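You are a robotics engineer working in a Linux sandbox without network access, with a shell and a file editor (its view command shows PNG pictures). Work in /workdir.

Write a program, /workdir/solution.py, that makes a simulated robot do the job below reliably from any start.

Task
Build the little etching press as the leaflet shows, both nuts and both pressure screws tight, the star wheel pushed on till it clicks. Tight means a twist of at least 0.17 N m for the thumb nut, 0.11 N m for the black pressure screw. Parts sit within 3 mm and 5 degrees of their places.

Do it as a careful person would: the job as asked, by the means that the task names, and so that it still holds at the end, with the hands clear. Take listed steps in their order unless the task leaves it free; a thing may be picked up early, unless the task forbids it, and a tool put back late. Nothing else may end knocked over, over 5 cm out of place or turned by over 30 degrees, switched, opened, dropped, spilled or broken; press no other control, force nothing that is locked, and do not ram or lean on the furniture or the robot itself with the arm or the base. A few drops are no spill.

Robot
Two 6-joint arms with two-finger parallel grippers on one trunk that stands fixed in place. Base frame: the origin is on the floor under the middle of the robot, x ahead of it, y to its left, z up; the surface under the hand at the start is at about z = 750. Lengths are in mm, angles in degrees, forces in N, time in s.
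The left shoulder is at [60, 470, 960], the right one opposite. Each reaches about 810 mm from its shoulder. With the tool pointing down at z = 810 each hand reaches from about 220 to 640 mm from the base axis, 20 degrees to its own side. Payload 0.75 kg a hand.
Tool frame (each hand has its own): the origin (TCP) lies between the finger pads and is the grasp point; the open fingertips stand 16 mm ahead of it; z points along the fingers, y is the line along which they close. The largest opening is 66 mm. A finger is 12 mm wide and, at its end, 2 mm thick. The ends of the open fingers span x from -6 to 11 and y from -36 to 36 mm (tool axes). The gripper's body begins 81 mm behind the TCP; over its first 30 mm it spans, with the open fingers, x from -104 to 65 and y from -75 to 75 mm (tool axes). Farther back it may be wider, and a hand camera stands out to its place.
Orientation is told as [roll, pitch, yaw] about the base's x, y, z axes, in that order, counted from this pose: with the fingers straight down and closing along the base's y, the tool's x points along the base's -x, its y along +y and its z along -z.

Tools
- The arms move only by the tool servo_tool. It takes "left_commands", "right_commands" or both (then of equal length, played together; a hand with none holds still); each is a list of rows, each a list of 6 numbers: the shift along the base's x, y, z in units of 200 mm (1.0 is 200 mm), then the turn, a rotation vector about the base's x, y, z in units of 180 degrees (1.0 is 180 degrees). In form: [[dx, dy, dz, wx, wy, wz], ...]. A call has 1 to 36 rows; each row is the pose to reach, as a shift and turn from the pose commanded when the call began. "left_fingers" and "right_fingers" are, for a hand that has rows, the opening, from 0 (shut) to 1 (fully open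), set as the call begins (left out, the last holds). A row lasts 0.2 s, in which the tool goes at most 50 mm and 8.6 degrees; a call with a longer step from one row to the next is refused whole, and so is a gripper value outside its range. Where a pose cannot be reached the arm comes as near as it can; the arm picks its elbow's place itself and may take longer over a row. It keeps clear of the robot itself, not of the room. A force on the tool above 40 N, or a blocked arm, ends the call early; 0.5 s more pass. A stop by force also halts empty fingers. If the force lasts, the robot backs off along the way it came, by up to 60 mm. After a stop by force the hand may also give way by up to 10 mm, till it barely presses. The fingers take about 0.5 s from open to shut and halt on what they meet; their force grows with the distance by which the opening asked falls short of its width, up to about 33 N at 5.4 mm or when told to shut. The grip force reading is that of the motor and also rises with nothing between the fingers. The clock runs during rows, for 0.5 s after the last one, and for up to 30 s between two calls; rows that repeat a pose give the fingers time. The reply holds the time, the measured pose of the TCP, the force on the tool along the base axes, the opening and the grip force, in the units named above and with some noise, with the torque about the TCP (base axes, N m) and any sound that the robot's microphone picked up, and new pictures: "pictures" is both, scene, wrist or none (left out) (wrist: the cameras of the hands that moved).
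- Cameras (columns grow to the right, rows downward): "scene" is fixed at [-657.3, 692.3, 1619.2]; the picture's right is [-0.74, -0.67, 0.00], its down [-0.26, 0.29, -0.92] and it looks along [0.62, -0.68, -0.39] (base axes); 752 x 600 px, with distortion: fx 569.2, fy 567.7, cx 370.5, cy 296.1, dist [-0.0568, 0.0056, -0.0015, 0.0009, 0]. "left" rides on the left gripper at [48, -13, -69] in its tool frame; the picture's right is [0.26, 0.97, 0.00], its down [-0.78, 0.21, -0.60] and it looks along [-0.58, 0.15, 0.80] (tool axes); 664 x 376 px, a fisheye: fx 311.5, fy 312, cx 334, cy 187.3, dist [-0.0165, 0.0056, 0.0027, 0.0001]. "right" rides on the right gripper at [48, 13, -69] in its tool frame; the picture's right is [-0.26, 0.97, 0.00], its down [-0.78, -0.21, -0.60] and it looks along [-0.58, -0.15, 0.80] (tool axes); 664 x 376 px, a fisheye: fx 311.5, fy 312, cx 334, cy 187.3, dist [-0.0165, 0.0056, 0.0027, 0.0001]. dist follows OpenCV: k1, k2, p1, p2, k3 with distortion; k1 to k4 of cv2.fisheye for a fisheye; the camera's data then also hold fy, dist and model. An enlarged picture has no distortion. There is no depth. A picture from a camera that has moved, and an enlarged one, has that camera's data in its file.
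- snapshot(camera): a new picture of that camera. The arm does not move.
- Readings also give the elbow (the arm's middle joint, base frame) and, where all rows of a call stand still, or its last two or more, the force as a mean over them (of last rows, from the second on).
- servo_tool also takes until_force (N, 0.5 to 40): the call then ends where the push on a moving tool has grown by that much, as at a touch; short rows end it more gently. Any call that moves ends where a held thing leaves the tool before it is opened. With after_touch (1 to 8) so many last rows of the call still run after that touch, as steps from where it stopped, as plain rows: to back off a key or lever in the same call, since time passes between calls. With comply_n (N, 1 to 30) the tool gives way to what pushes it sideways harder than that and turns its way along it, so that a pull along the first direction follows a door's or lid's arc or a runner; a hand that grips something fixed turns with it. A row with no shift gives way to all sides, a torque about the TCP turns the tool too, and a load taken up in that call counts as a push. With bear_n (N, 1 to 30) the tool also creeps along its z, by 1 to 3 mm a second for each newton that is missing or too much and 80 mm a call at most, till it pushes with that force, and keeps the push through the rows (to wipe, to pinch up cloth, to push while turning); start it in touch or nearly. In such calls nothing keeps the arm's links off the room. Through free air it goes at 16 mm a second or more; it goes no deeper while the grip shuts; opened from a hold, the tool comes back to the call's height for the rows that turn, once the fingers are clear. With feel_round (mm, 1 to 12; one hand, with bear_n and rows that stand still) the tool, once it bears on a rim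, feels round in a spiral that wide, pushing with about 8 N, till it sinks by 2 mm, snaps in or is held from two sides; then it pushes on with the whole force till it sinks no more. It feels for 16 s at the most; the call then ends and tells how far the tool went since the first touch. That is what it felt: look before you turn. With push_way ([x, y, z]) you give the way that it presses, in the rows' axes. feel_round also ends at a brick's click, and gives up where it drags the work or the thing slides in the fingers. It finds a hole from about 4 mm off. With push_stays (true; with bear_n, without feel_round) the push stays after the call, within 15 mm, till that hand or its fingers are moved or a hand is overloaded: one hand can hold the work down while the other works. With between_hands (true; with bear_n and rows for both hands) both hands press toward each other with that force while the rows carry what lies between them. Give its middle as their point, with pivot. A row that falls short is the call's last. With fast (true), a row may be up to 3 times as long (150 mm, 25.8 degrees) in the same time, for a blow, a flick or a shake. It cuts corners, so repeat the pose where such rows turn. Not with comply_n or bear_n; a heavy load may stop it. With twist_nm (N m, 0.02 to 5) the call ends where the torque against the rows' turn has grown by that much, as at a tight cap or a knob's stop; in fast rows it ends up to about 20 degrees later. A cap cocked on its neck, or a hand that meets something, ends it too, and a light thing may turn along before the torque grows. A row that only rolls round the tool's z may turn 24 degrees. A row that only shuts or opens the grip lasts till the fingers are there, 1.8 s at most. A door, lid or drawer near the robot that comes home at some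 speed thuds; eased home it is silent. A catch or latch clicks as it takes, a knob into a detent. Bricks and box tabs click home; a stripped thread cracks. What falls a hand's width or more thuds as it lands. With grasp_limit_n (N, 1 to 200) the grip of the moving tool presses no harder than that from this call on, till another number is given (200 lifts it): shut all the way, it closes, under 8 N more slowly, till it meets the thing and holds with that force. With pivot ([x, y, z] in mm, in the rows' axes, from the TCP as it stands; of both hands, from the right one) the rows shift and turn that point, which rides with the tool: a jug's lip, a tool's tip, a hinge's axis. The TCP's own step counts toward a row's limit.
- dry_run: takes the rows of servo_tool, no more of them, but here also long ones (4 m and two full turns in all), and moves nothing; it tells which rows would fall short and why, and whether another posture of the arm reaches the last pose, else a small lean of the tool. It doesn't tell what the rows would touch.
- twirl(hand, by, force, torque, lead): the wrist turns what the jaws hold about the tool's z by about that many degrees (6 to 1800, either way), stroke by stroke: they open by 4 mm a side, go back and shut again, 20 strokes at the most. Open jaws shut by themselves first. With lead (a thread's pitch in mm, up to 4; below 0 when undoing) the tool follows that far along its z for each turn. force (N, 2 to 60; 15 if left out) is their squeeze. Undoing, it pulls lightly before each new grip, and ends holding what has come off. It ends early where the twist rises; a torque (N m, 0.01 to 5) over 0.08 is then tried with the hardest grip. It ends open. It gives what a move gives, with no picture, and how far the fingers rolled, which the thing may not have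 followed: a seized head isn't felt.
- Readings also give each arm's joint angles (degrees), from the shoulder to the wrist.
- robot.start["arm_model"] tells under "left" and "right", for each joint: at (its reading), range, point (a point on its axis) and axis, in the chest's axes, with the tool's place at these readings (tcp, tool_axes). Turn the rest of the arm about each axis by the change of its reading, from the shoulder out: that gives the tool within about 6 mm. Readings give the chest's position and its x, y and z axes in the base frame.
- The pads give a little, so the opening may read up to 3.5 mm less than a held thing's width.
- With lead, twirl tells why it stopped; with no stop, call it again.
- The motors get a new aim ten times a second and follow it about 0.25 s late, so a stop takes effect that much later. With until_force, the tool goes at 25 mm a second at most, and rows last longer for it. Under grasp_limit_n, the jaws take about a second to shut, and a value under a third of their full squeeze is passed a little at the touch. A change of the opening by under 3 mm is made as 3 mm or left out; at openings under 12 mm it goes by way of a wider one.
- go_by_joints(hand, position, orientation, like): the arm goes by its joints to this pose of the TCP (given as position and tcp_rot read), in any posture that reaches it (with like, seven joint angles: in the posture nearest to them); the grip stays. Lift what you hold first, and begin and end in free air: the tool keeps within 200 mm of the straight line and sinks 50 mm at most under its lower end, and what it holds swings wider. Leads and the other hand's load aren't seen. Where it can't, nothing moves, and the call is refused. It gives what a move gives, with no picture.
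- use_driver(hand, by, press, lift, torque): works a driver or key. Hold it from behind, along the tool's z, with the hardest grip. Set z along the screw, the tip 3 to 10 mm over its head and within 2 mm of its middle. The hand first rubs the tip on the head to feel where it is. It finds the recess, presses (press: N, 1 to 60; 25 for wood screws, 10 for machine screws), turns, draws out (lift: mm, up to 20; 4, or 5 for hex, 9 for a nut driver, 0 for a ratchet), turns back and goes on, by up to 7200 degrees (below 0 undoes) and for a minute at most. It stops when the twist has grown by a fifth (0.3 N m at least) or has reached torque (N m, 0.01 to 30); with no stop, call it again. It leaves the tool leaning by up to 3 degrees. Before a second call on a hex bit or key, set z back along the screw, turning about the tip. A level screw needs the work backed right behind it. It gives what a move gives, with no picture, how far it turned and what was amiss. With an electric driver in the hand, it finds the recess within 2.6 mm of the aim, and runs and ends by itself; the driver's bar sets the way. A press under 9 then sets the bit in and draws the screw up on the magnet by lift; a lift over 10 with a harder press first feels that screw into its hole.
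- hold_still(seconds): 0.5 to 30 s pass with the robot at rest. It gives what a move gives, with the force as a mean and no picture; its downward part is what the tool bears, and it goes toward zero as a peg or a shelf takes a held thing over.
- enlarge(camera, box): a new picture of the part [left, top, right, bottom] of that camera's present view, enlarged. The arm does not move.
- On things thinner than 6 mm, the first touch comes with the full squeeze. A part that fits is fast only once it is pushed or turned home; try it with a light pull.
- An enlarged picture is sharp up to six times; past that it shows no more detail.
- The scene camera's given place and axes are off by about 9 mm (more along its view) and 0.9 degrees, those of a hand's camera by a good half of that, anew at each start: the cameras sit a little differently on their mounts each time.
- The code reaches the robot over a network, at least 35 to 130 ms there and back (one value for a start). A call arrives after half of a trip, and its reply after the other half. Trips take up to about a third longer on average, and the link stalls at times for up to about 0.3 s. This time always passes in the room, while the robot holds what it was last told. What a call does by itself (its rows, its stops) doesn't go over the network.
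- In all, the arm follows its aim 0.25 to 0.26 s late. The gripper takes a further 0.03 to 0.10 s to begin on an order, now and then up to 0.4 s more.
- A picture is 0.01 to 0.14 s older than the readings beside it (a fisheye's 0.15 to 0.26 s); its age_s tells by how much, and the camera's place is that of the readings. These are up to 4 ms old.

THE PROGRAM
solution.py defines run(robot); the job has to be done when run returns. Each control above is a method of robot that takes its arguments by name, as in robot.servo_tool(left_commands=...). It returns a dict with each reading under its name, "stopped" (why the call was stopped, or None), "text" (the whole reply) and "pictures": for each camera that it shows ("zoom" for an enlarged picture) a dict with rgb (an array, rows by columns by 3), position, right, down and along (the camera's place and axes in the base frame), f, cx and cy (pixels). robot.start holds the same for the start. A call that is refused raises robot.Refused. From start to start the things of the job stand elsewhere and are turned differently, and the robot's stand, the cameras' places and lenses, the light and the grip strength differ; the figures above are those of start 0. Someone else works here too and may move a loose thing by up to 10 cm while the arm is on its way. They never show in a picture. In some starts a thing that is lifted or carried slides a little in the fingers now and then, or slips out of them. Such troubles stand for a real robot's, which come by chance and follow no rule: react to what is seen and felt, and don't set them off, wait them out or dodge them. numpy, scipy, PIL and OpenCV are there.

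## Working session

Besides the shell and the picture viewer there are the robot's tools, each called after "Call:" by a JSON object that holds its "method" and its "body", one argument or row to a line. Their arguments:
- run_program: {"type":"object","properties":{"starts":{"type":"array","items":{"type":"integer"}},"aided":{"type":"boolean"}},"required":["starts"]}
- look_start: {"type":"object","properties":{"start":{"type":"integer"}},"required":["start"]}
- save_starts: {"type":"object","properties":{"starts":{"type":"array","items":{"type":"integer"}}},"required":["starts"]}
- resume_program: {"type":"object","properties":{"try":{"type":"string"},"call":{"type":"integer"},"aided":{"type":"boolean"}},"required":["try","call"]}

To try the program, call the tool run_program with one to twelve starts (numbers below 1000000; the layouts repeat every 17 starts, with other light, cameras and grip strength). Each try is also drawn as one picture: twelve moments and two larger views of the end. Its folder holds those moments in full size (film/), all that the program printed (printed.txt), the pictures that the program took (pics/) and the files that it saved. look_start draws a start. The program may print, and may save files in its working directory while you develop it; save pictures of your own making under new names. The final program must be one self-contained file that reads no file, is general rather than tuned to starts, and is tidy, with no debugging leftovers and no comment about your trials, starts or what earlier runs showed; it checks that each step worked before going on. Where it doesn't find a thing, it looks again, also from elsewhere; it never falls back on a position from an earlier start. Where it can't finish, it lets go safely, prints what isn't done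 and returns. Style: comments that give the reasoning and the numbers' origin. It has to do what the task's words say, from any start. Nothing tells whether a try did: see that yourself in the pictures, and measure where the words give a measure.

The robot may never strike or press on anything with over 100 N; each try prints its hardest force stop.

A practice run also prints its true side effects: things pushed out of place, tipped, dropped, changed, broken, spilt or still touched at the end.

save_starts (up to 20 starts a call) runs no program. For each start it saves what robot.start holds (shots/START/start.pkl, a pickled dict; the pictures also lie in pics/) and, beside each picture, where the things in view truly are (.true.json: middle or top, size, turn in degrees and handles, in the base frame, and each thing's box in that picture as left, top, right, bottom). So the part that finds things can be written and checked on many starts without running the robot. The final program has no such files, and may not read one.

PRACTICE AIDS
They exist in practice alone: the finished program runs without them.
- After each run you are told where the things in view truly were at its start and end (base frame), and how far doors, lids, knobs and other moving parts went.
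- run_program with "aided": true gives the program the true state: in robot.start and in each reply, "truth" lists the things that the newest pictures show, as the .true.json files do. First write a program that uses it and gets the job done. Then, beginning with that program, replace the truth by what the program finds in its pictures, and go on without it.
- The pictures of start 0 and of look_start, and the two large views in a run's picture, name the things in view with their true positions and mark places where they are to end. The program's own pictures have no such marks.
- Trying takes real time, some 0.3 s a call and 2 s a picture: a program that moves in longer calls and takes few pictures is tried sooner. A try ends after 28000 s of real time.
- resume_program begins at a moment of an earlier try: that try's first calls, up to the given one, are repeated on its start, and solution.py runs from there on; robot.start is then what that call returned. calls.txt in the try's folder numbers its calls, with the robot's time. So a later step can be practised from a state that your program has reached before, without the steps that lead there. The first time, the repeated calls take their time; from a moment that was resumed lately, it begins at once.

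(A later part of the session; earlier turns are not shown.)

```bash
cd /workdir; cat src/05_dev.py src/20_pictures.py src/30_models.py
```

```text
import pickle, time, os  # DEV
def note(*a):  # DEV
    import numpy  # DEV
    with numpy.printoptions(precision=2, suppress=True, linewidth=200), open('notes.txt', 'a') as f:  # DEV
        print('%.0f|' % time.process_time(), *[round(float(x), 2) if isinstance(x, (float, numpy.floating)) else x for x in a], file=f)  # DEV
def truth(arm, kind, T):  # DEV
    import sys; sys.path.insert(0, '/workdir/dev'); import devaid  # DEV
    return devaid.truth(arm, kind, T)  # DEV
def keep(*a):  # DEV
    import sys; sys.path.insert(0, '/workdir/dev'); import devaid  # DEV
    return devaid.keep(globals(), *a)  # DEV


# ---------------------------------------------------------------------------------------------
# Pictures, and fitting a model's edges to them.
# ---------------------------------------------------------------------------------------------
class Picture:
    """A hand camera's picture. Whoever takes it adds q (the joints) and camera (its pose)."""

    def __init__(self, data):
        self.rgb = np.asarray(data['rgb'])
        self.size = np.array(self.rgb.shape[1::-1])
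        self.f = np.array([data['f'], data.get('fy', data['f'])])
        self.centre = np.array([data['cx'], data['cy']]) - .5       # pixel middles lie at halves
        self.bend = np.r_[data['dist'][3::-1], 1] if data.get('model') == 'fisheye' else None
        U, _, Vt = np.linalg.svd(np.c_[data['right'], data['down'], data['along']])
        self.told = pose(data['position'], U @ Vt)
        self.q = self.camera = self.fingers = None
        self.cast, self.kept = np.ones(3), {}

    def project(self, P):
        """Pixels of points given in the camera's axes."""
        if self.bend is None:
            return self.centre + self.f * P[..., :2] / np.maximum(P[..., 2:], 1e-3)
        r = np.maximum(length(P[..., :2]), 1e-9)
        a = np.minimum(np.arctan2(r, P[..., 2]), 1.5)
        return self.centre + self.f * P[..., :2] * (a * np.polyval(self.bend, a * a) / r)[..., None]

    def rays(self, uv):
        m = (np.asarray(uv, float) - self.centre) / self.f
        if self.bend is None:
            return unit(np.concatenate([m, np.ones_like(m[..., :1])], -1))
        a = d = np.maximum(length(m), 1e-9)[..., None]
        for _ in range(6):
            a = d / np.polyval(self.bend, a * a)
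        return np.concatenate([m / d * np.sin(a), np.cos(a)], -1)

    def pixels(self, P):
        return self.project(at(inv(self.camera), P))

    def on_plane(self, uv, z):
        """Where the pixels' rays meet the level z."""
        eye, rays = self.camera[:3, 3], self.rays(uv) @ self.camera[:3, :3].T
        return eye + rays * ((z - eye[2]) / np.minimum(rays[..., 2], -.05))[..., None]

    def shows(self, uv, margin=4):
        """Which pixels lie in the picture and are not behind the hand's own fingers."""
        inside = (uv > margin).all(-1) & (uv < self.size - 1 - margin).all(-1)
        if self.fingers is None:
            return inside
        return inside & ~self.sample(self.fingers, uv)

    def sample(self, layer, uv):
        u, v = np.moveaxis(np.clip(uv + .5, 0, self.size - 1).astype(int), -1, 0)
        return layer[v, u]

    def blurred(self, scale):
        if scale not in self.kept:
            self.kept[scale] = cv2.GaussianBlur(self.rgb.astype(np.float32), (0, 0), .6 * scale)
        return self.kept[scale]

    def colour(self, name):
        """A mask of the pixels of that colour, with the camera's cast taken out. The table has hue 33
        at saturation 0.4, the bushes 30 at 0.45, brass 41 to 45 at 0.65."""
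        if name not in self.kept:
            hue, saturation, value = cv2.split(cv2.cvtColor(self.blurred(1) / np.float32(255 * self.cast),
                                                            cv2.COLOR_RGB2HSV))
            bright = np.percentile(value[::4, ::4], 80)
            lit = value > .12 * bright
            mask = {'green': lambda: (abs(hue - 150) < 40) & (saturation > .2) & lit,
                    'red': lambda: (abs(hue - 182) > 164) & (saturation > .45) & lit,
                    'brass': lambda: (abs(hue - 49) < 13) & (saturation > .5) & lit,
                    'wood': lambda: (abs(hue - 28) < 9) & (saturation > .33) & lit,
                    'black': lambda: (value < .45 * bright) & ((saturation < .3) | ~lit),
                    'pale': lambda: saturation < .3}[name]()
            self.kept[name] = mask if self.fingers is None else mask & ~self.fingers
        return self.kept[name]

    def edge_maps(self, scale):
        """For eight directions, how clear an edge of that direction lies within a pixel; the picture
        is shrunk by scale. Edges across the direction count against it, so that clutter scores low."""
        if ('edges', scale) not in self.kept:
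            small = cv2.resize(self.rgb, None, fx=1 / scale, fy=1 / scale, interpolation=cv2.INTER_AREA)
            small = cv2.GaussianBlur(small.astype(np.float32), (0, 0), .6)
            gx, gy = (cv2.Sobel(small, -1, *order, scale=1 / 8) for order in ((1, 0), (0, 1)))
            xx, yy, xy = (gx * gx).sum(2), (gy * gy).sum(2), (gx * gy).sum(2)
            contrast = (xx + yy) / (small.mean(2) + 25) ** 2
            strength = contrast / (contrast + .05 ** 2)
            twice = np.arctan2(2 * xy, xx - yy)
            if self.fingers is not None:
                strength *= cv2.resize(self.fingers.astype(np.uint8), small.shape[1::-1]) == 0
            maps = np.array([cv2.dilate(strength * np.maximum(np.cos(twice - k * np.pi / 4), 0) ** 3,
                                        np.ones((3, 3))) for k in range(8)])
            self.kept['edges', scale] = (maps - .3 * np.roll(maps, 4, 0)).astype(np.float16)
        return self.kept['edges', scale]

    def edges_across(self, uv, normal, reach):
        """Where the picture has edges along each normal within reach pixels, and how clear (0 to 1)."""
        scale = max(1, int(reach / 8))
        n = int(np.ceil(reach / scale)) + 3
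        d, along = np.arange(-n, n + 1) * scale, normal[:, ::-1] * [1, -1]
        profile = 0
        for t in (-3, -1.5, 0, 1.5, 3):
            m = (uv[:, None] + t * scale ** .5 * along[:, None] + d[:, None] * normal[:, None]).astype(np.float32)
            profile += cv2.remap(self.blurred(scale), m[..., 0], m[..., 1], cv2.INTER_LINEAR,
                                 borderMode=cv2.BORDER_REPLICATE) / 5
        slope = length(gaussian_filter1d(profile, .8, axis=1, order=1))
        a, b, c = slope[:, 2:-4], slope[:, 3:-3], slope[:, 4:-2]
        peak = (b > a) & (b >= c)
        where = d[3:-3] + scale * np.where(peak, .5 * (a - c) / np.minimum(a - 2 * b + c, -1e-9), 0)
        contrast = (b / (profile[:, 3:-3].mean(2) + 25)) ** 2
        return where, np.where(peak, contrast / (contrast + .03 ** 2), 0)


NUDGES = step(np.eye(6) * .01)


def seen_edges(shape, T, picture, blockers=()):
    """The model's edge points that the picture should show, their pixels and the edges' normals there."""
    Tc = inv(picture.camera) @ T
    P, D = shape.edges(inv(Tc)[:3, 3])
    uv = picture.project(at(Tc, P))
    along = picture.project(at(Tc, P + D)) - uv
    seen = picture.shows(uv) & (length(along) > .25 * picture.f[0] / length(at(Tc, P)))
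    for other, place in blockers:
        if seen.any():
            seen[seen] = ~other.hides(at(inv(place) @ T, P[seen]), at(inv(place), picture.camera[:3, 3]))
    return P[seen], uv[seen], unit(along[seen])[:, ::-1] * [1, -1]


class Fit:
    """The pose T near the given one at which the model's edges lie on those of the pictures.

    doubt holds the standard deviations of the expected pose (shift of its middle, turn), along `axes`.
    The search begins `span` mm to both sides of each edge and narrows to 3 pixels. score is the mean
    clearness of the edges found within about a pixel: over 0.5 for the right thing, about 0.3 for
    anything else. evidence also counts their length, to choose between models; weakest is the score
    of the side that shows least."""

    def __init__(self, shape, T, pictures, doubt, span, blockers=(), expected=None, axes=SAME):
        self.T, self.score, self.count, self.evidence, self.weakest = T, 0, 0, 0, 0
        expected = T if expected is None else expected
        R = (inv(axes) @ expected)[:3, :3]
        A = np.block([[R, R @ np.cross(np.eye(3), np.radians(shape.middle)).T], [0 * R, R]]) / np.c_[doubt]
        self.weight = prior = A.T @ A
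        picture = pictures[-1]
        reach = min(span * picture.f[0] / length(at(T, shape.middle) - picture.camera[:3, 3]), 48)
        for reach in np.geomspace(max(reach, 4), 3, int(np.log(max(reach, 4) / 3) / .4) + 2):
            rows = []
            for picture in pictures:
                P, uv, normal = seen_edges(shape, self.T, picture, blockers)
                if len(P):
                    moved = picture.project(at(inv(picture.camera) @ self.T @ NUDGES, P))
                    out = normal * np.sign(((uv - uv.mean(0)) * normal).sum(1))[:, None]
                    rows.append((((moved - uv) * normal).sum(2).T / .01, out, *picture.edges_across(uv, normal, reach)))
            if not rows:
                return
            J, out, where, clear = map(np.concatenate, zip(*rows))
            off, x, i = as_step(inv(expected) @ self.T), np.zeros(6), np.arange(len(J))
            for spread in reach * np.array([.7, .6, .5, .42, .35, .3, .3]):
                pull = clear * np.exp(-.5 * ((where - (J @ x)[:, None]) / spread) ** 2)
                best = pull.argmax(1)
                weighted = J.T * pull[i, best] / (2 * spread) ** 2
                self.weight = prior + weighted @ J
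                x = np.linalg.solve(self.weight, weighted @ where[i, best] - prior @ off)
            self.T = self.T @ step(x)
        scores = (clear * np.exp(-.5 * ((where - (J @ x)[:, None]) / 1.2) ** 2)).max(1)
        self.score, self.count = scores.mean(), len(J)
        self.evidence = (self.score - .3) * self.count * shape.pitch
        sides = circle(0, 1, 12)[0][:, :2] @ out.T > .87
        self.weakest = min((scores[side].mean() for side in sides if side.mean() > .06), default=0)


def slide(shape, poses, picture, within):
    """Slides the sketch of each pose over the picture by up to `within` mm. Gives the best scores and
    the poses, shifted on their level to where they score so, best first."""
    Tc = inv(picture.camera) @ poses
    middle = at(Tc, shape.middle)
    per_mm = picture.f[0] / np.median(length(middle))
    scale = max(1, int(round(shape.radius * per_mm / 24)))
    maps = picture.edge_maps(scale)
    P, D = map(np.array, zip(*[shape.sketch(eye) for eye in inv(Tc)[:, :3, 3]]))
    uv = picture.project(at(Tc, P))
    along = picture.project(at(Tc, P + D)) - uv
    direction = np.round(np.arctan2(-along[..., 0], along[..., 1]) * 8 / np.pi).astype(int) % 8
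    n = int(within * per_mm / scale / 2) + 1
    shifts = 2 * (np.indices((2 * n + 1, 2 * n + 1)).reshape(2, -1).T - n)
    spots = np.round((uv + .5) / scale - .5).astype(np.int32)
    scores, best = [], []
    for k, (u, v) in zip(direction, np.swapaxes(spots, 1, 2)):
        score = maps[k, np.clip(v + shifts[:, 1:], 0, maps.shape[1] - 1),
                     np.clip(u + shifts[:, :1], 0, maps.shape[2] - 1)].mean(1, dtype=np.float32)
        scores.append(score.max())
        best.append(shifts[score.argmax()])
    middles, order = at(poses, shape.middle), np.argsort(scores)[::-1]
    found = picture.on_plane(picture.project(middle) + scale * np.array(best), middles[:, 2])
    return np.array(scores)[order], (pose(found - middles) @ poses)[order]


# ---------------------------------------------------------------------------------------------
# The press and the hand. All sizes were measured by fitting these models to close-up pictures.
# The world's axes are those of the press frame: the origin lies in the middle of its
# underside, x runs along the rollers away from the nameplate, y along the bed, z up.
# ---------------------------------------------------------------------------------------------
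CHEEK, NOTCH, STUD = 39, 72, 21     # x of the cheeks' middles; y of the guides' notches, of the studs


def frame_shape():
    half_cheek = [[(10.4, 8), (29, 8), (29, 105), (12.4, 105), (10.4, 103)],        # post
                  [(29, 8), (67.7, 8), (67.7, 38.3), (66, 40), (29, 40)],           # rail
                  [(67.7, 8), (76.3, 8), (76.3, 31), (67.7, 31)],                   # under the notch
                  [(76.3, 8), (92, 8), (86, 40), (78, 40), (76.3, 38.3)]]           # end
    prisms, studs = [box(-55, 55, -95, 95, 0, 8)], []
    for x in (-CHEEK, CHEEK):
        prisms += [box(x - 6, x + 6, -10.4, 10.4, 8, 12)]
        prisms += [prism(np.array(o) * [side, 1], 0, x - 6, x + 6) for o in half_cheek for side in (-1, 1)]
        studs += lathe([(105, 3), (125, 3), (126, 2)], pose((x, -STUD * np.sign(x), 0)))
    plate = [(-45.1, 32, 17.3), (-45.1, 64, 17.3), (-45.1, 64, 29.4), (-45.1, 32, 29.4)]
    return Shape(prisms, studs, lines=list(zip(plate, np.roll(plate, 1, 0))), pitch=2.5)


FRAME = frame_shape()

BOARD = (-220, 112, -410, 412)      # the frame is fixed on this board: x from, x to, y from, y to
BOARD_TOP, TABLE_TOP = -5., -15.    # the frame stands on a 5 mm pad, and the board is 10 mm thick
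LEAFLET = Shape([prism([(143, -15), (400, -15), (400, 330), (225, 330)], 1, -215, 215)], pitch=200)


def ground(P):
    """The level under these points: the board, or the table round it."""
    x, y = P[..., 0], P[..., 1]
    return np.where((x > BOARD[0]) & (x < BOARD[1]) & (y > BOARD[2]) & (y < BOARD[3]), BOARD_TOP, TABLE_TOP)


# A finger's cross sections (z, x from, x to, y from, y to), y counted from half the opening.
FINGER = [(16, -2.5, 8, 0, 1.5), (-20, -15.5, 15, 3.5, 17.6), (-42, -27, 26, 5.5, 27), (-68, -22, 22, 7, 27)]
FINGERTIP = np.array([2.5, 0, 16])


def finger_pieces(opening):
    pieces = []
    for side in (1, -1):
        rings = [[(x, side * (opening / 2 + y), z) for x, y in ((x0, y0), (x1, y0), (x1, y1), (x0, y1))]
                 for z, x0, x1, y0, y1 in FINGER]
        pieces += [loft(a, b) for a, b in zip(rings, rings[1:])]
    return pieces


def skin(pieces, pitch):
    """Points over the sides of lofted pieces."""
    points = []
    for V, _ in pieces:
        n = len(V) // 2
        for ring in np.linspace(V[:n], V[n:], int(length(V[n:] - V[:n]).max() / pitch) + 2):
            points += [between(a, b, pitch)[1:] for a, b in zip(ring, np.roll(ring, 1, 0))]
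    return np.vstack(points)


TIP_SKIN, ROOT_SKIN = skin(finger_pieces(0)[:1], 4.5), skin(finger_pieces(0)[1:3], 10)


def hand_skin(*cameras):
    """Points over the rest of the hand: the fingers' rail, the housing beside it, the camera's cube
    round each of its possible places, and the wrist."""
    cube = np.c_[np.min(cameras, 0) - (15, 15, 20), np.max(cameras, 0) + (15, 15, 10)].ravel()
    boxes = [(-22, 22, -75, 75, -95, -67), (-104, -24, -23, 23, -130, -81), cube]
    fronts = [grid(np.arange(x0 + 11, x1, 13), np.arange(y0 + 11, y1, 13), [z1]) for x0, x1, y0, y1, _, z1 in boxes]
    return np.vstack([skin([box(*b) for b in boxes], 13), *fronts, skin([box(-35, 35, -35, 35, -230, -95)], 24)])


def both_fingers(points, opening):
    points = points + opening / 2 * Y
    return np.vstack([points, points * [1, -1, 1]])


def pinches(points, closing, leans, depth):
    """Tool poses in a part's axes. The fingers close along that axis and their tips pass the point by
    depth; at lean 0 they point along -z. The camera may be on either side."""
    grips = []
    for point in points:
        for lean in leans:
            for y in (closing, -closing):
                R = turn(closing, lean) @ pose(R=np.c_[np.cross(y, -Z), y, -Z])
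                grips.append(pose(point) @ R @ pose(depth * Z - FINGERTIP))
    return np.array(grips)


class Kind:
    """A kind of part.

    rests: for each way it can lie, the turn from its own axes and the yaw after which that repeats;
    alike: turns that leave it as it is; holds: (width, tool poses) for each way to take it, surest first;
    colour, tinted: points within the solid that show in that colour; squeeze: the grip's limit in N;
    stand: the height and shape of what the kit holds it on; sure: the least score of a true fit."""

    def __init__(self, name, count, shape, colour, tinted, rests, alike, holds=(), squeeze=200, stand=(0, None),
                 sure=.5):
        self.name, self.count, self.shape, self.squeeze, self.sure = name, count, shape, squeeze, sure
        self.colour, self.tinted, (self.raised, self.stand) = colour, np.array(tinted, float), stand
        self.alike, self.round = np.array(alike), len(alike) > 4
        self.rests = [(pose(-at(R, shape.middle) * [1, 1, 0] - at(R, shape.corners)[:, 2].min() * Z) @ R, period)
                      for R, period in rests]
        if holds:
            self.grips = np.vstack([grips for _, grips in holds])
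            self.widths, self.risks = np.vstack([[(w, 1.5 * k)] * len(grips) for k, (w, grips) in enumerate(holds)]).T
            free = [not shape.holds(P, 8).any() for P in at(self.grips, hand_skin((48, 0, -69)))]
            self.grips, self.widths, self.risks = self.grips[free], self.widths[free], self.risks[free]

    def lying(self, pitch, steady=False):
        """Its poses on a level at the origin, at yaws this far apart; steady ones rest squarely."""
        return np.vstack([turn(Z, np.arange(0, period, pitch)) @ T for T, period in self.rests
                          if not steady or abs(T[2, :3]).max() > .999])


def block_shape(flat, peak):
    """A bearing block: a core with a V seat, 20 x 12.8, between two flanges that straddle a cheek.
    Its flat end and the peaks of its V are at these heights."""
    up = np.sign(peak - flat)
    end, floor = peak - 1.7 * up, peak - 5.7 * up
    flange = [(6.4, flat + up), (7.4, flat), (9.4, flat), (9.4, end - up), (8.4, end), (7.4, end), (6.4, end - up)]
    half = [(4.3, flat), (10, flat), (10, peak), (4.3, floor)]
    return Shape([prism(np.array(flange) * [side, 1], 1, -14, 14) for side in (-1, 1)]
                 + [prism(np.array(half) * [side, 1], 0, -6.35, 6.35) for side in (-1, 1)]
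                 + [box(-6.35, 6.35, -4.3, 4.3, *sorted((flat, floor)))], pitch=.8)


def roller_shape(half, shaft=None):
    """A roller along z from the profile of its half; the long shaft points to -z."""
    other = [(-z, r) for z, r in half[::-1]]
    if shaft:
        other[:2] = [(z - shaft + half[-1][0], r) for z, r in other[:2]]
    return Shape(cones=lathe(other + half), pitch=1.5)


def slab(a, b, h, top, bottom, **details):
    """A plate of half sizes a and b and height h, with bevels at its top and bottom."""
    rings = [[(x * (a - c), y * (b - c), z) for x, y in ((-1, -1), (1, -1), (1, 1), (-1, 1))]
             for c, z in ((bottom, 0), (0, bottom), (0, h - top), (top, h))]
    return Shape([loft(p, q) for p, q in zip(rings, rings[1:]) if p != q], **details)


def cradle(r):
    return 7, Shape([box(r / 2, r + 7, -r - 2, r + 2, z - 4, z + 4) for z in (-20, 20)], pitch=20)


def plinth(a, b):
    return 9, Shape([box(4 - a, a - 4, 4 - b, b - 4, -9, 0)], pitch=20)


def star_shape():
    cones, balls = lathe([(0, 10.5), (34.6, 10.5), (36, 9.1)]), []
    for R in turn(Z, np.arange(0, 360, 90)):
        cones += lathe([(10.5, 2.5), (37, 2.5)], pose(9 * Z) @ R @ turn(Y, 90))
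        balls.append((at(R, (43.3, 0, 9)), 6.4))
    return Shape(cones=cones, balls=balls, pitch=1.2)


SPINS, HALF_TURN = turn(Z, np.arange(0, 360, 15)), [SAME, turn(Z, 180)]
ON_SIDE, ON_END, UPSIDE_DOWN = turn(Y, 90), turn(X, 90), turn(X, 180)
ALL_ROUND, FROM_ABOVE, ACROSS = np.arange(-180, 180, 7.5), np.arange(-67.5, 68, 7.5), np.arange(45, 136, 7.5)
ON_FLANGE = np.arange(-56, -39, 2)      # a block taken by one flange lets the hand lean toward a far slot
ROLLER = [(26.5, 15), (28, 13.5), (28, 5), (34, 5), (34, 10), (44, 10), (44, 5), (45.2, 5), (46, 4.2)]
AXIS = grid([0], [0], [-24, -12, 0, 12, 24])
BLOCK_RESTS = [(SAME, 180), (UPSIDE_DOWN, 180), (ON_SIDE, 360), (ON_END, 360)]
BOTH_WAYS = np.vstack([SPINS, UPSIDE_DOWN @ SPINS])

SHORT = Kind('short bearing block', 2, block_shape(0, 11.7), 'brass', grid([-8, 0, 8], [-8, 0, 8], [4]), BLOCK_RESTS, HALF_TURN,
             [(18.8, pinches([(0, 0, 6)], X, ALL_ROUND, 2)), (28, pinches([(0, 0, 6)], Y, ALL_ROUND[::2], 4)),
              (28, pinches([(-8.3, 0, 5.2)], Y, ON_FLANGE, 0))])
TALL = Kind('tall bearing block', 2, block_shape(25.7, 0), 'red', grid([-7, 7], [-8, 8], [8, 15, 22]), BLOCK_RESTS, HALF_TURN,
            [(18.8, pinches([(0, 0, 18)], X, ALL_ROUND, 2)), (28, pinches([(0, 0, 15)], Y, ALL_ROUND[::2], 6)),
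             (28, pinches([(-8.3, 0, 17)], Y, ON_FLANGE, 0))])
LOWER = Kind('lower roller', 1, roller_shape(ROLLER), 'pale', AXIS, [(ON_SIDE, 180)], BOTH_WAYS,
             [(30, pinches([(0, 0, 0)], Y, ACROSS, 6))], stand=cradle(15))
UPPER = Kind('long-shafted roller', 1, roller_shape(ROLLER, 67), 'pale', AXIS, [(ON_SIDE, 360)], SPINS,
             [(30, pinches([(0, 0, 0)], Y, ACROSS, 6))], stand=cradle(15))
GUIDE = Kind('guide roller', 2, roller_shape([(30.1, 8), (31.6, 6.5), (31.6, 4), (44.5, 4), (45, 3.5)]),
             'pale', AXIS, [(ON_SIDE, 180)], BOTH_WAYS, [(16, pinches([(0, 0, 0)], Y, ACROSS, 4))], stand=cradle(8))
BED = Kind('bed', 1, slab(29, 100, 8, .5, .5, pitch=2), 'pale', grid([-20, 20], [-80, -40, 0, 40, 80], [7]),
           [(SAME, 180)], HALF_TURN, [(58, pinches([(0, 0, 4.5)], X, FROM_ABOVE, 1.5))], stand=plinth(29, 100), sure=.65)
FELT = Kind('felt', 1, slab(27, 55.2, 5, .5, .5, pitch=2), 'pale', grid([-20, 20], [-45, -20, 0, 20, 45], [4]),
            [(SAME, 180)], HALF_TURN, [(54, pinches([(0, 43, 2.5)], X, FROM_ABOVE, 1.5))], squeeze=6,
            stand=plinth(27, 55), sure=.65)
CROSSHEAD = Kind('crosshead', 1,
                 slab(48.1, 29, 8, 1, 0,
                      rings=[((s * CHEEK, y, 8), r) for s in (-1, 1) for y, r in ((-s * STUD, 3.5), (0, 4.25))]),
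                 'green', grid([-25, 0, 25], [-20, 0, 20], [7]), [(SAME, 180)], HALF_TURN,
                 [(58, pinches([(0, 0, 4.5)], Y, FROM_ABOVE, 1.5))], stand=plinth(48, 29))
NUT = Kind('thumb nut', 2,
           Shape(cones=lathe([(0, 7.5), (4, 7.5), (4, 12.32), (14, 12.32)]),
                 rings=[((0, 0, 0), 3.5), ((0, 0, 14), 3.5)], pitch=.8),
           'brass', circle(10 * Z, 8, 8)[0], [(SAME, 1), (UPSIDE_DOWN, 1), (ON_SIDE, 360)], SPINS,
           [(25, pinches([(0, 0, 9.5)], Y, ALL_ROUND, 3))], sure=.45)
SCREW = Kind('pressure screw', 2,
             Shape(cones=lathe([(0, 2.5), (1.4, 3.9), (10.9, 3.9), (10.9, 6), (13.9, 6), (13.9, 4), (35.9, 4),
                                (35.9, 13.75), (47, 13.75), (49, 11.8)]), pitch=.8),
             'black', [*circle(42 * Z, 8, 4)[0], *grid([0], [0], [6, 12, 20, 28])],
             [(ON_SIDE, 360), (UPSIDE_DOWN, 1), (turn(Y, 74), 360)], SPINS,
             [(27.5, pinches([(0, 0, 42.5)], Y, ALL_ROUND, 3))], sure=.52)
STAR = Kind('star wheel', 1, star_shape(), 'red', circle(9 * Z, 43.3, 4)[0], [(SAME, 90)], SPINS,
            [(21, pinches([(0, 0, 26)], Y, FROM_ABOVE, 5))])
BUSH = Kind('wooden bush', 2, Shape(cones=lathe([(0, 13), (16, 13)]), rings=[((0, 0, 16), 4.5)], pitch=.8),
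            'wood', circle(14 * Z, 9, 8)[0], [(SAME, 1)], SPINS)
KINDS = [UPPER, LOWER, GUIDE, BED, FELT, CROSSHEAD, STAR, SCREW, TALL, NUT, SHORT, BUSH]
```

```bash
cd /workdir; cat src/50_site.py src/60_search.py
```

```text
# ---------------------------------------------------------------------------------------------
# What stands where, and paths that keep clear of it.
# ---------------------------------------------------------------------------------------------
class Site:
    """A map of the greatest height at each millimetre: all obstacles count as solid down to the table."""
    CORNER, SIZE = np.array([-500, -850]), np.array([900, 1700])

    def __init__(self, solids):
        self.heights = np.full(self.SIZE, TABLE_TOP, np.float32)
        x0, x1, y0, y1 = BOARD - np.repeat(self.CORNER, 2)
        self.heights[x0:x1, y0:y1] = BOARD_TOP
        self.widened = {}
        for shape, T in solids:
            for body, planes in zip(shape.bodies, np.split(shape.planes, shape.first[1:])):
                self.add(at(T, body), planes @ inv(T))

    def add(self, corners, planes):
        lo = np.clip(np.floor(corners[:, :2].min(0) - self.CORNER), 0, self.SIZE - 1).astype(int)
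        hi = np.clip(np.ceil(corners[:, :2].max(0) - self.CORNER) + 1, 1, self.SIZE).astype(int)
        x, y = np.ogrid[lo[0]:hi[0], lo[1]:hi[1]]
        top, bottom = corners[:, 2].max(), corners[:, 2].min()
        for a, b, c, d in planes:
            room = .3 - (a * (x + self.CORNER[0]) + b * (y + self.CORNER[1]) + d)
            if c > -1e-3:
                top = np.minimum(top, room / max(c, 1e-3))
            else:
                bottom = np.maximum(bottom, room / c)
        patch = self.heights[lo[0]:hi[0], lo[1]:hi[1]]
        np.maximum(patch, np.where(top >= bottom, top, TABLE_TOP), out=patch)

    def over(self, P, margin):
        """How high the points are over the highest thing within margin mm of them."""
        if margin not in self.widened:
            self.widened[margin] = cv2.dilate(self.heights, np.ones((2 * margin + 1,) * 2)).astype(np.float16)
        i = np.clip(P[..., 0] + (.5 - self.CORNER[0]), 0, self.SIZE[0] - 1).astype(np.int32)
        j = np.clip(P[..., 1] + (.5 - self.CORNER[1]), 0, self.SIZE[1] - 1).astype(np.int32)
        return P[..., 2] - self.widened[margin][i, j]

    def room(self, arm, tools, opening, carried=None, wide=False, least=0):
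        """By how much each tool pose could sink before the hand comes too near to something: within a
        millimetre at the fingertips for careful moves; quick ones stray by up to a centimetre. Below
        `least` the answer is not worked out fully."""
        tips, roots = both_fingers(TIP_SKIN, opening), both_fingers(ROOT_SKIN, opening)
        groups = [(arm.skin, 6, 3), (tips, 1, 0), (roots, 4, 2)] + [(carried, 1, 0)] * (carried is not None)
        room = np.full(len(tools), np.inf)
        for some in (slice(0, None, 13), slice(None)):
            for points, margin, height in groups:
                left = np.flatnonzero(room > least)
                for i in np.array_split(left, len(left) // 300 + 1):
                    P = at(tools[i], points[some])
                    over = self.over(P, margin + 10 * wide) - height - 12 * wide
                    if wide:        # also over the tallest loose part, wherever someone may have put it
                        over = np.minimum(over, P[..., 2] - 44)
                    room[i] = np.minimum(room[i], over.min(1))
        return room

    def clears(self, arm, q, wide):
        """Which postures keep the hand clear, with its present opening and load."""
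        carried = arm.held and at(arm.held.grip, arm.held.kind.shape.P[::3])
        return self.room(arm, arm.tool(q), arm.opening, carried, wide) > 0


def strain(q):
    """A cost that keeps postures away from the joints' ends, the stretched elbow and the straight wrist."""
    near = np.maximum(0, 1 - np.minimum(q - LOWEST, HIGHEST - q) / [10, 9, 15, 25, 18, 25])
    return np.where(reachable(q), (2 * near ** 2).sum(-1), np.inf)


def effort(a, b):
    """About the seconds that a move between two postures takes."""
    return (np.abs(a - b) / [25, 25, 35, 40, 40, 40]).max(-1)


def find_way(arm, site, goal):
    """Rows from here to the goal: slowly up, quickly across, slowly down. Up means tipping the upper
    arm back, which lifts the hand even at full stretch."""
    def clear(a, b, wide):
        return site.clears(arm, between(a, b, 1.2 if wide else .5)[1:], wide).all()

    def tops(q):
        """The postures over q that have room all round, as far as the way up is free."""
        found = []
        for lift in (0, 2, 4, 7, 10, 14, 19, 26):
            top = np.maximum(q - lift * np.eye(6)[1], np.minimum(LOWEST, q))
            if site.clears(arm, top[None], True)[0]:
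                if not found and lift and not clear(q, top, False):
                    break
                found.append((lift, top))
        return found

    downs = tops(goal)
    pairs = [(i + j, a, b) for i, a in tops(arm.q) for j, b in downs]
    for _, a, b in sorted(pairs, key=lambda pair: pair[0]):
        if clear(a, b, True):
            legs = [paced(*leg) for leg in ((arm.q, a, 24), (a, b, 42), (b, goal, 20)) if any(leg[0] != leg[1])]
            return np.vstack(legs + [goal])
    return None


def travel(arm, site, goal, **options):
    """A move through free air. False where there is no way or the robot itself is in it."""
    path = find_way(arm, site, goal)
    if path is None:
        note('no way', arm.q, goal)  # DEV
        return False
    if not arm.anchored and site.clears(arm, arm.q[None], True)[0]:
        arm.anchor()
    trial = arm.rows(arm.aims(path)[0][::-1][::len(path) // 36 + 1][::-1])
    text = arm.robot.dry_run(**{arm.name + '_commands': trial})['text']
    if 'every row' not in text:
        note('dry run refuses', arm.q, goal, len(trial), text)  # DEV
        return False
    arm.bias = arm.bias * .5
    arm.follow(path, rest=4, learn=.7, **options)
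    return True


def views(arm, site, target, distances, lowest=45, count=500):
    """Postures that show the target between the open fingers, from at least `lowest` degrees up."""
    random = np.random.default_rng(int(arm.reply['t'] * 10))
    spin, roll = random.uniform(-180, 180, (2, count))
    slant = np.degrees(np.arccos(random.uniform(np.sin(np.radians(lowest)), 1, count)))
    # The fingers take up the picture's lower half, so the target is put 8 degrees above its middle.
    cameras = pose(target) @ turn(Z, spin) @ turn(Y, 180 - slant) @ turn(Z, roll) \
        @ pose(-random.uniform(*distances, count)[:, None] * Z) @ turn(X, -8)
    q = arm.joints(cameras @ inv(arm.mount()))
    q = q[strain(q) < 1]
    return q[site.clears(arm, q, True)]


def travel_to_best(arm, site, postures, costs):
    for i in np.argsort(costs + effort(postures, arm.q) + strain(postures))[:8]:
        if travel(arm, site, postures[i]):
            return True
    return False


def park(arm, site):
    """Takes the hand up and out to its own side, where the other arm never comes."""
    side = np.sign(arm.shoulder[1, 3])
    if side * arm.q[0] < 5 or arm.q[1] > 5:
        travel_to_best(arm, site, np.array([[side * a, -5, 100, 0, 80, r] for a in (10, 25) for r in (0, arm.q[5])]), 0)


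# ---------------------------------------------------------------------------------------------
# Finding the frame, and calibrating an arm on it.
# ---------------------------------------------------------------------------------------------
def green_patches(picture):
    """The middles of green patches on the table that are large enough for the frame, largest first."""
    mask = cv2.morphologyEx(picture.colour('green').astype(np.uint8), cv2.MORPH_OPEN, np.ones((5, 5)))
    _, _, stats, centres = cv2.connectedComponentsWithStats(mask)
    spots = picture.on_plane(centres[1:], 30)
    areas = stats[1:, 4] * (length(spots - picture.camera[:3, 3]) / picture.f[0]) ** 2
    return [spots[i] for i in np.argsort(-areas) if areas[i] > 4000 and length(spots[i] - picture.camera[:3, 3]) < 750]


def match_frame(picture, poses, within):
    """The fit of the frame that starts from one of these poses, if there is a sure one."""
    fits = []
    for T in [poses[0], *slide(FRAME, poses, picture, within)[1][:5]]:
        for span in (4, 10):
            fit = Fit(FRAME, T, [picture], [20, 20, 20, 6, 6, 6], span)
            fits.append(Fit(FRAME, fit.T, [picture], [20, 20, 20, 6, 6, 6], 2.5))
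        best = max(fits, key=lambda fit: fit.score)
        if best.score > .72:
            break
    note('frame', len(poses), [round(float(f.score), 2) for f in fits], best.count, as_step(best.T))  # DEV
    return best if best.score > .62 and best.count > 500 else None


def find_frame(arm, site):
    """Looks for the frame and makes it the origin of this arm's world."""
    random = np.random.default_rng(0)
    for y in (0, 200, -200, 0, 350, -350):
        spot = np.array([0, y, 30.])
        for _ in range(3):
            q = views(arm, site, spot, (300, 380), 40, 1500)
            q = q[at(arm.tool(q), arm.skin)[..., 0].max(1) < max(spot[0], -50) + 70]     # short of the leaflet
            if not travel_to_best(arm, site, q, angle(arm.camera(q)[:, :3, 0], Y) / 20):
                break
            picture = arm.snapshot()
            patches = green_patches(picture)
            if not patches:
                break
            spot = patches[0]
            # The hand may be tilted by several degrees; the nameplate faces the robot more or less.
            poses = pose(spot) @ step(random.normal(size=(200, 6)) * [0, 0, 10, 4, 4, 10]) @ pose(-30 * Z)
            fit = match_frame(picture, poses, 40)
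            if fit:
                yaw = np.degrees(np.arctan2(fit.T[1, 0], fit.T[0, 0]))
                move = inv(pose(fit.T[:3, 3] * [1, 1, 0]) @ turn(Z, yaw * (abs(yaw) > 12)))
                arm.told_foot, picture.camera, fit.T = move @ arm.told_foot, move @ picture.camera, move @ fit.T
                arm.calibrate(picture, fit)
                return
    raise Trouble(f'the {arm.name} hand cannot find the press frame')


def calibrate(arm, site):
    """Looks at the frame from the postures that tell most about the arm's errors. Nine such sights
    leave about 0.3 mm of doubt."""
    random = np.random.default_rng(0)
    noise = np.diag(np.square([.2, .2, .3, .08, .08, .06]))
    grey = np.array(grid(range(-130, 101, 15), range(-170, 171, 15), [BOARD_TOP]))     # the board tells the cast
    tried, casts = [arm.q], []
    while len(arm.sights) < 9 and len(tried) < 20:
        rough = len(arm.sights) < 3
        q = views(arm, site, FRAME.middle - 15 * Z, (290, 400) if rough else (215, 380), 42, 2000)
        q = q[at(arm.tool(q), np.vstack([arm.skin, FINGERTIP]))[..., 2].min(1) > (185 if rough else 145)]
        J = arm.camera_slopes(q)
        gain = np.linalg.slogdet(np.eye(6) + J @ arm.doubt @ np.swapaxes(J, 1, 2) @ np.linalg.inv(noise))[1]
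        again = np.exp(-effort(q[:, None], np.array(tried)) ** 2).sum(1)
        moved = len(q) and travel_to_best(arm, site, q, 5 * again - 2.5 * gain / (gain.std() + 1e-9))
        tried.append(arm.q)
        if moved:
            picture = arm.zoom(FRAME.middle - 15 * Z, 125)
            J = arm.camera_slopes(picture.q[None])[0]
            guesses = np.vstack([np.zeros(6), random.multivariate_normal(np.zeros(6), J @ arm.doubt @ J.T, 80)])
            fit = match_frame(picture, step(guesses), abs(guesses).max())
            if fit:
                arm.calibrate(picture, fit)
                uv = picture.pixels(grey[~FRAME.hides(grey, picture.camera[:3, 3])])
                casts += list(picture.sample(picture.blurred(2), uv[picture.shows(uv)]) + 1)
    if len(arm.sights) < 6:
        raise Trouble(f'the {arm.name} hand sees the frame too seldom to be calibrated')
    arm.skin = hand_skin(arm.told_mount[:3, 3], arm.mount()[:3, 3])
    arm.cast = np.median(casts / np.mean(casts, 1, keepdims=True), 0)


# ---------------------------------------------------------------------------------------------
# Finding the loose parts and keeping track of them.
# ---------------------------------------------------------------------------------------------
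class Part:
    def __init__(self, kind, T, fit=None):
        self.kind, self.T, self.fit = kind, T, fit
        self.grip = self.width = None       # while it is held: its pose in the tool's axes, its width there
        self.untouched, self.seated, self.entry = True, False, 12.      # entry: see Places

    def middle(self):
        return at(self.T, self.kind.shape.middle)

    def covers(self, P, grow=3):
        return self.kind.shape.holds(at(inv(self.T), np.atleast_2d(P)), grow)

    def meets(self, other):
        inner = at(other.T, .8 * other.kind.shape.corners + .2 * other.kind.shape.middle)
        return self.covers(inner, 0).mean() > .1 or self.covers(other.middle(), 0)[0]


def convincing(kind, fit, picture):
    """Whether the fit is the part. Glare can hide its colour, so a very clear outline does without."""
    uv = picture.pixels(at(fit.T, kind.tinted))
    uv = uv[picture.shows(uv)]
    tinted = len(uv) and picture.sample(picture.colour(kind.colour), uv).mean() > .5
    return fit.score > (kind.sure if tinted else max(kind.sure, .72)) and fit.weakest > .28


def in_view(shape, T, picture, blockers=()):
    """The share of the shape's edges that the picture shows."""
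    P = at(T, shape.sketch(at(inv(T), picture.camera[:3, 3]))[0])
    seen = picture.shows(picture.pixels(P))
    for other, place in blockers:
        seen &= ~other.hides(at(inv(place), P), at(inv(place), picture.camera[:3, 3]))
    return seen.mean()


def on_table(P):
    """Where a part could lie: the table ends 35 mm before the board, and the leaflet stands behind it."""
    x, y = P[..., 0], abs(P[..., 1])
    return (x > BOARD[0] - 35) & (x < np.where(y > 215, 320, 143)) & (y < 680)


def guesses(kind, spot, picture, within):
    """The likeliest poses of such a part near the spot, with their scores, best first."""
    flat = kind.lying(7.5 if kind.shape.radius > 40 else 15)
    around = np.array(grid([-1, 1], [-1, 1], [0]))
    levels = ground(spot + around * min(kind.shape.radius + 4, 45))
    poses = [pose(z * Z) @ flat for z in {*levels, *(levels + kind.raised * (levels == BOARD_TOP))}]
    if np.ptp(levels) and not kind.raised:      # it may lean on the board's edge, one end on the table
        leaning = turn(np.cross(levels @ around, Z), np.degrees(np.arctan(np.c_[[2.5, 4.5, 6.5]] / kind.shape.radius * 1.4)))
        poses += list(pose((TABLE_TOP + 5) * Z) @ leaning @ flat)
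    return slide(kind.shape, pose(spot * [1, 1, 0]) @ np.vstack(poses), picture, within)


def fit_lying(kind, T, picture, span, blockers=()):
    """Fits a part that lies on something. Near the board's edge it may be well tilted."""
    at_edge = np.ptp(ground(at(T, kind.shape.corners * 1.2))) > 0 and not kind.raised
    doubt = [10, 10, 3, 8, 8, 10] if at_edge else [10, 10, 1, 4, 4, 10] if kind is SCREW else [10, 10, 1, 1, 1, 10]
    return Fit(kind.shape, T, [picture], doubt, span, blockers)


def seeds(picture, kinds):
    """Spots worth a closer look, each with the kinds that could lie there."""
    eye, found = picture.camera[:3, 3], []
    for colour in {kind.colour for kind in kinds} - {'pale'} | ({'black'} if STAR in kinds else set()):
        mask = cv2.morphologyEx(picture.colour(colour).astype(np.uint8), cv2.MORPH_CLOSE, np.ones((3, 3)))
        _, _, stats, centres = cv2.connectedComponentsWithStats(cv2.morphologyEx(mask, cv2.MORPH_OPEN, np.ones((4, 4))))
        spots = picture.on_plane(centres[1:], 5)
        for spot, area in zip(spots, stats[1:, 4] * (length(spots - eye) / picture.f[0]) ** 2):
            rivals = [k for k in KINDS if ('black' if k is STAR else k.colour) == colour      # the star by its hub
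                      and 60 < area < 3 * k.shape.radius ** 2 + 300 and (k is not BUSH or ground(spot) == BOARD_TOP)]
            if set(rivals) & set(kinds) and on_table(spot) and length(spot - eye) < 450:
                if max(guesses(k, spot, picture, 16 + k.shape.radius / 4)[0][0] for k in rivals) > .3:
                    found.append((spot, rivals))
    # Steel and felt have no colour to go by, so their outlines are tried all over the picture.
    pale = [k for k in KINDS if k.colour == 'pale']
    cells = np.array(grid(range(-220, 320, 60), range(-660, 680, 60), [10.]))
    cells = cells[picture.shows(picture.pixels(cells), 20) & (length(cells - eye) < 430) & on_table(cells)]
    for kind in [k for k in pale if k in kinds]:
        hits = [slide(kind.shape, pose(cell * [1, 1, 0]) @ kind.lying(7.5), picture, 36) for cell in cells]
        for _, poses in sorted(hits, key=lambda hit: -hit[0][0])[:kind.count + 2]:
            fit = Fit(kind.shape, poses[0], [picture], [10, 10, 6, 1, 1, 10], 7)
            if fit.score > kind.sure and on_table(at(fit.T, .8 * kind.shape.corners)).all():
                found.append((at(fit.T, kind.shape.middle), pale))
    return sorted(found, key=lambda seed: length(seed[0] - eye))


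class Bench:
    """The two arms, and all that is known to stand before them."""

    def __init__(self, robot):
        self.arms = [Arm(robot, 'left'), Arm(robot, 'right')]
        self.parts, self.stands = [], []
        self.failures = []      # (arm, tool pose) of tries that went wrong, so that the next try differs
        self.trying, self.lost_at = None, np.zeros(3)

    def solids(self, without=None):
        return [(FRAME, SAME)] + [(p.kind.shape, p.T) for p in self.parts if p is not without and p.grip is None]

    def site(self, without=None):
        stands = [(p.kind.stand, p.T) for p in self.parts if p.kind.raised and p.untouched]
        return Site(self.solids(without) + [(LEAFLET, SAME)] + self.stands + stands)

    def blockers(self, part, picture):
        """The solids that may hide some of the part."""
        eye, shape = picture.camera[:3, 3], part.kind.shape
        sight = between(part.middle(), eye, 15)
        return [(other, T) for other, T in self.solids(part)
                if length(sight - at(T, other.middle)).min() < other.radius + shape.radius]

    def missing(self):
        return [k for k in KINDS if sum(p.kind is k for p in self.parts) < k.count]

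    def use(self, arm):
        """Takes the other arm out of this one's way."""
        for other in self.arms:
            if other is not arm:
                park(other, self.site())
        return arm

    def get_bearings(self):
        """Until the frame is found, the hands stay over anything that could stand on the table."""
        unknown = Site([(Shape([box(-499, 399, -849, 849, 0, 140)], pitch=900), SAME)])
        for arm, other in zip(self.arms[::-1], self.arms):
            park(other, unknown)
            find_frame(arm, unknown)
            calibrate(arm, self.site())

    def match(self, kind, spot, picture, within):
        """The part of that kind that the picture shows near the spot, if it does."""
        scores, poses = guesses(kind, spot, picture, within)
        frame = [(FRAME, SAME)] if length(spot) < 260 else []
        fits = [fit_lying(kind, T, picture, 4, frame) for T in poses[:5][scores[:5] > .28]]
        fits = [fit for fit in fits if convincing(kind, fit, picture) and in_view(kind.shape, fit.T, picture, frame) > .8]
        best = max(fits, key=lambda fit: fit.evidence, default=None)
        return best and Part(kind, best.T, best)

    def adopt(self, part, picture):
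        """Notes the part, unless something known explains that place in the picture as well."""
        known = [p for p in self.parts if p.grip is None and (p.meets(part) or part.meets(p))]
        if any(p.seated or fit_lying(p.kind, p.T, picture, 3).evidence > .97 * part.fit.evidence for p in known):
            return
        note('  adopt', part.kind.name, part.middle(), part.fit.score, int(part.fit.evidence), [p.kind.name for p in known])  # DEV
        self.parts = [p for p in self.parts if p not in known] + [part]

    def identify(self, arm, spot, rivals):
        """Has a closer look at the spot and notes the parts that explain it best."""
        picture = arm.zoom(spot, max(k.shape.radius for k in rivals) + 22)
        found = [self.match(kind, spot, picture, 16 + kind.shape.radius / 4) for kind in rivals]
        note('identify', spot, [(k.name[:5], p and (round(float(p.fit.score), 2), int(p.fit.evidence))) for k, p in zip(rivals, found)])  # DEV
        for part in sorted(filter(None, found), key=lambda p: -p.fit.evidence):
            self.adopt(part, picture)

    def scan(self, arm, picture, kinds):
        """Looks through a picture for parts of these kinds that are not yet known."""
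        done = []
        for spot, rivals in seeds(picture, kinds):
            sight = between(spot - 15 * unit(picture.camera[:3, 3] - spot), spot + 45 * unit(picture.camera[:3, 3] - spot), 3)
            known = [p for p in self.parts if p.grip is None and (p.seated or p.fit.score > .58) and p.covers(sight).any()]
            if not (any(p.kind in rivals or p.kind.shape.radius > 40 for p in known) or FRAME.holds(sight, 2).any()
                    or any(length(spot - s) < 15 and r == rivals for s, r in done)):
                done.append((spot, rivals))
                self.identify(arm, spot, rivals)

    def look_over(self, arm, spot, kinds):
        """Searches the table round the spot from high enough to pass over anything unknown."""
        site = self.site()
        q = views(self.use(arm), site, spot, (260, 320), 45, 2000)
        q = q[at(arm.tool(q), np.vstack([arm.skin, FINGERTIP]))[..., 2].min(1) > 140]
        if travel_to_best(arm, site, q, angle(arm.camera(q)[:, :3, 2], -Z) / 8):
            self.scan(arm, arm.snapshot(), kinds)

    def nearest_arm(self, spot):
        return min(self.arms, key=lambda arm: length(spot - arm.told_foot[:3, 3]))

    def survey(self):
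        """Each hand looks over its side of the table; while something is missing, also between those
        looks and farther out."""
        for k, y in enumerate(range(480, -481, -160)):
            for x in (-180, 50)[::(-1) ** k]:
                self.look_over(self.nearest_arm(np.array([x, y, 0])), np.array([x, y, 0.]), KINDS)
        self.search(lambda: [k for k in self.missing() if k is not BUSH], self.arms[1].tool()[:3, 3])

    def search(self, wanted, near):
        """Looks from ever new places, beginning near that point, until no kind is wanted any more."""
        spots = np.array(grid([-200, -70, 60, 200], range(-560, 561, 160), [0.]))
        spots = list(np.vstack([near * [1, 1, 0], spots[on_table(spots)]]))
        while wanted() and spots:
            near = spots.pop(np.argmin(length(np.array(spots) - near)))
            self.look_over(self.nearest_arm(near), near, wanted())

    def lose(self, part):
        self.parts.remove(part)
        self.lost_at = part.middle()

    def loose(self, kind):
        """The parts of that kind that are yet to be built in, the surest ones if too many were seen.
        It searches for them first if need be."""
        self.search(lambda: [kind] if kind in self.missing() else [], self.lost_at)
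        parts = [p for p in self.parts if p.kind is kind]
        parts = [p for p in sorted(parts, key=lambda p: -p.fit.score - p.seated)[:kind.count] if not p.seated]
        if not parts:
            raise Trouble(f'the {kind.name} is nowhere to be seen')
        return parts
```

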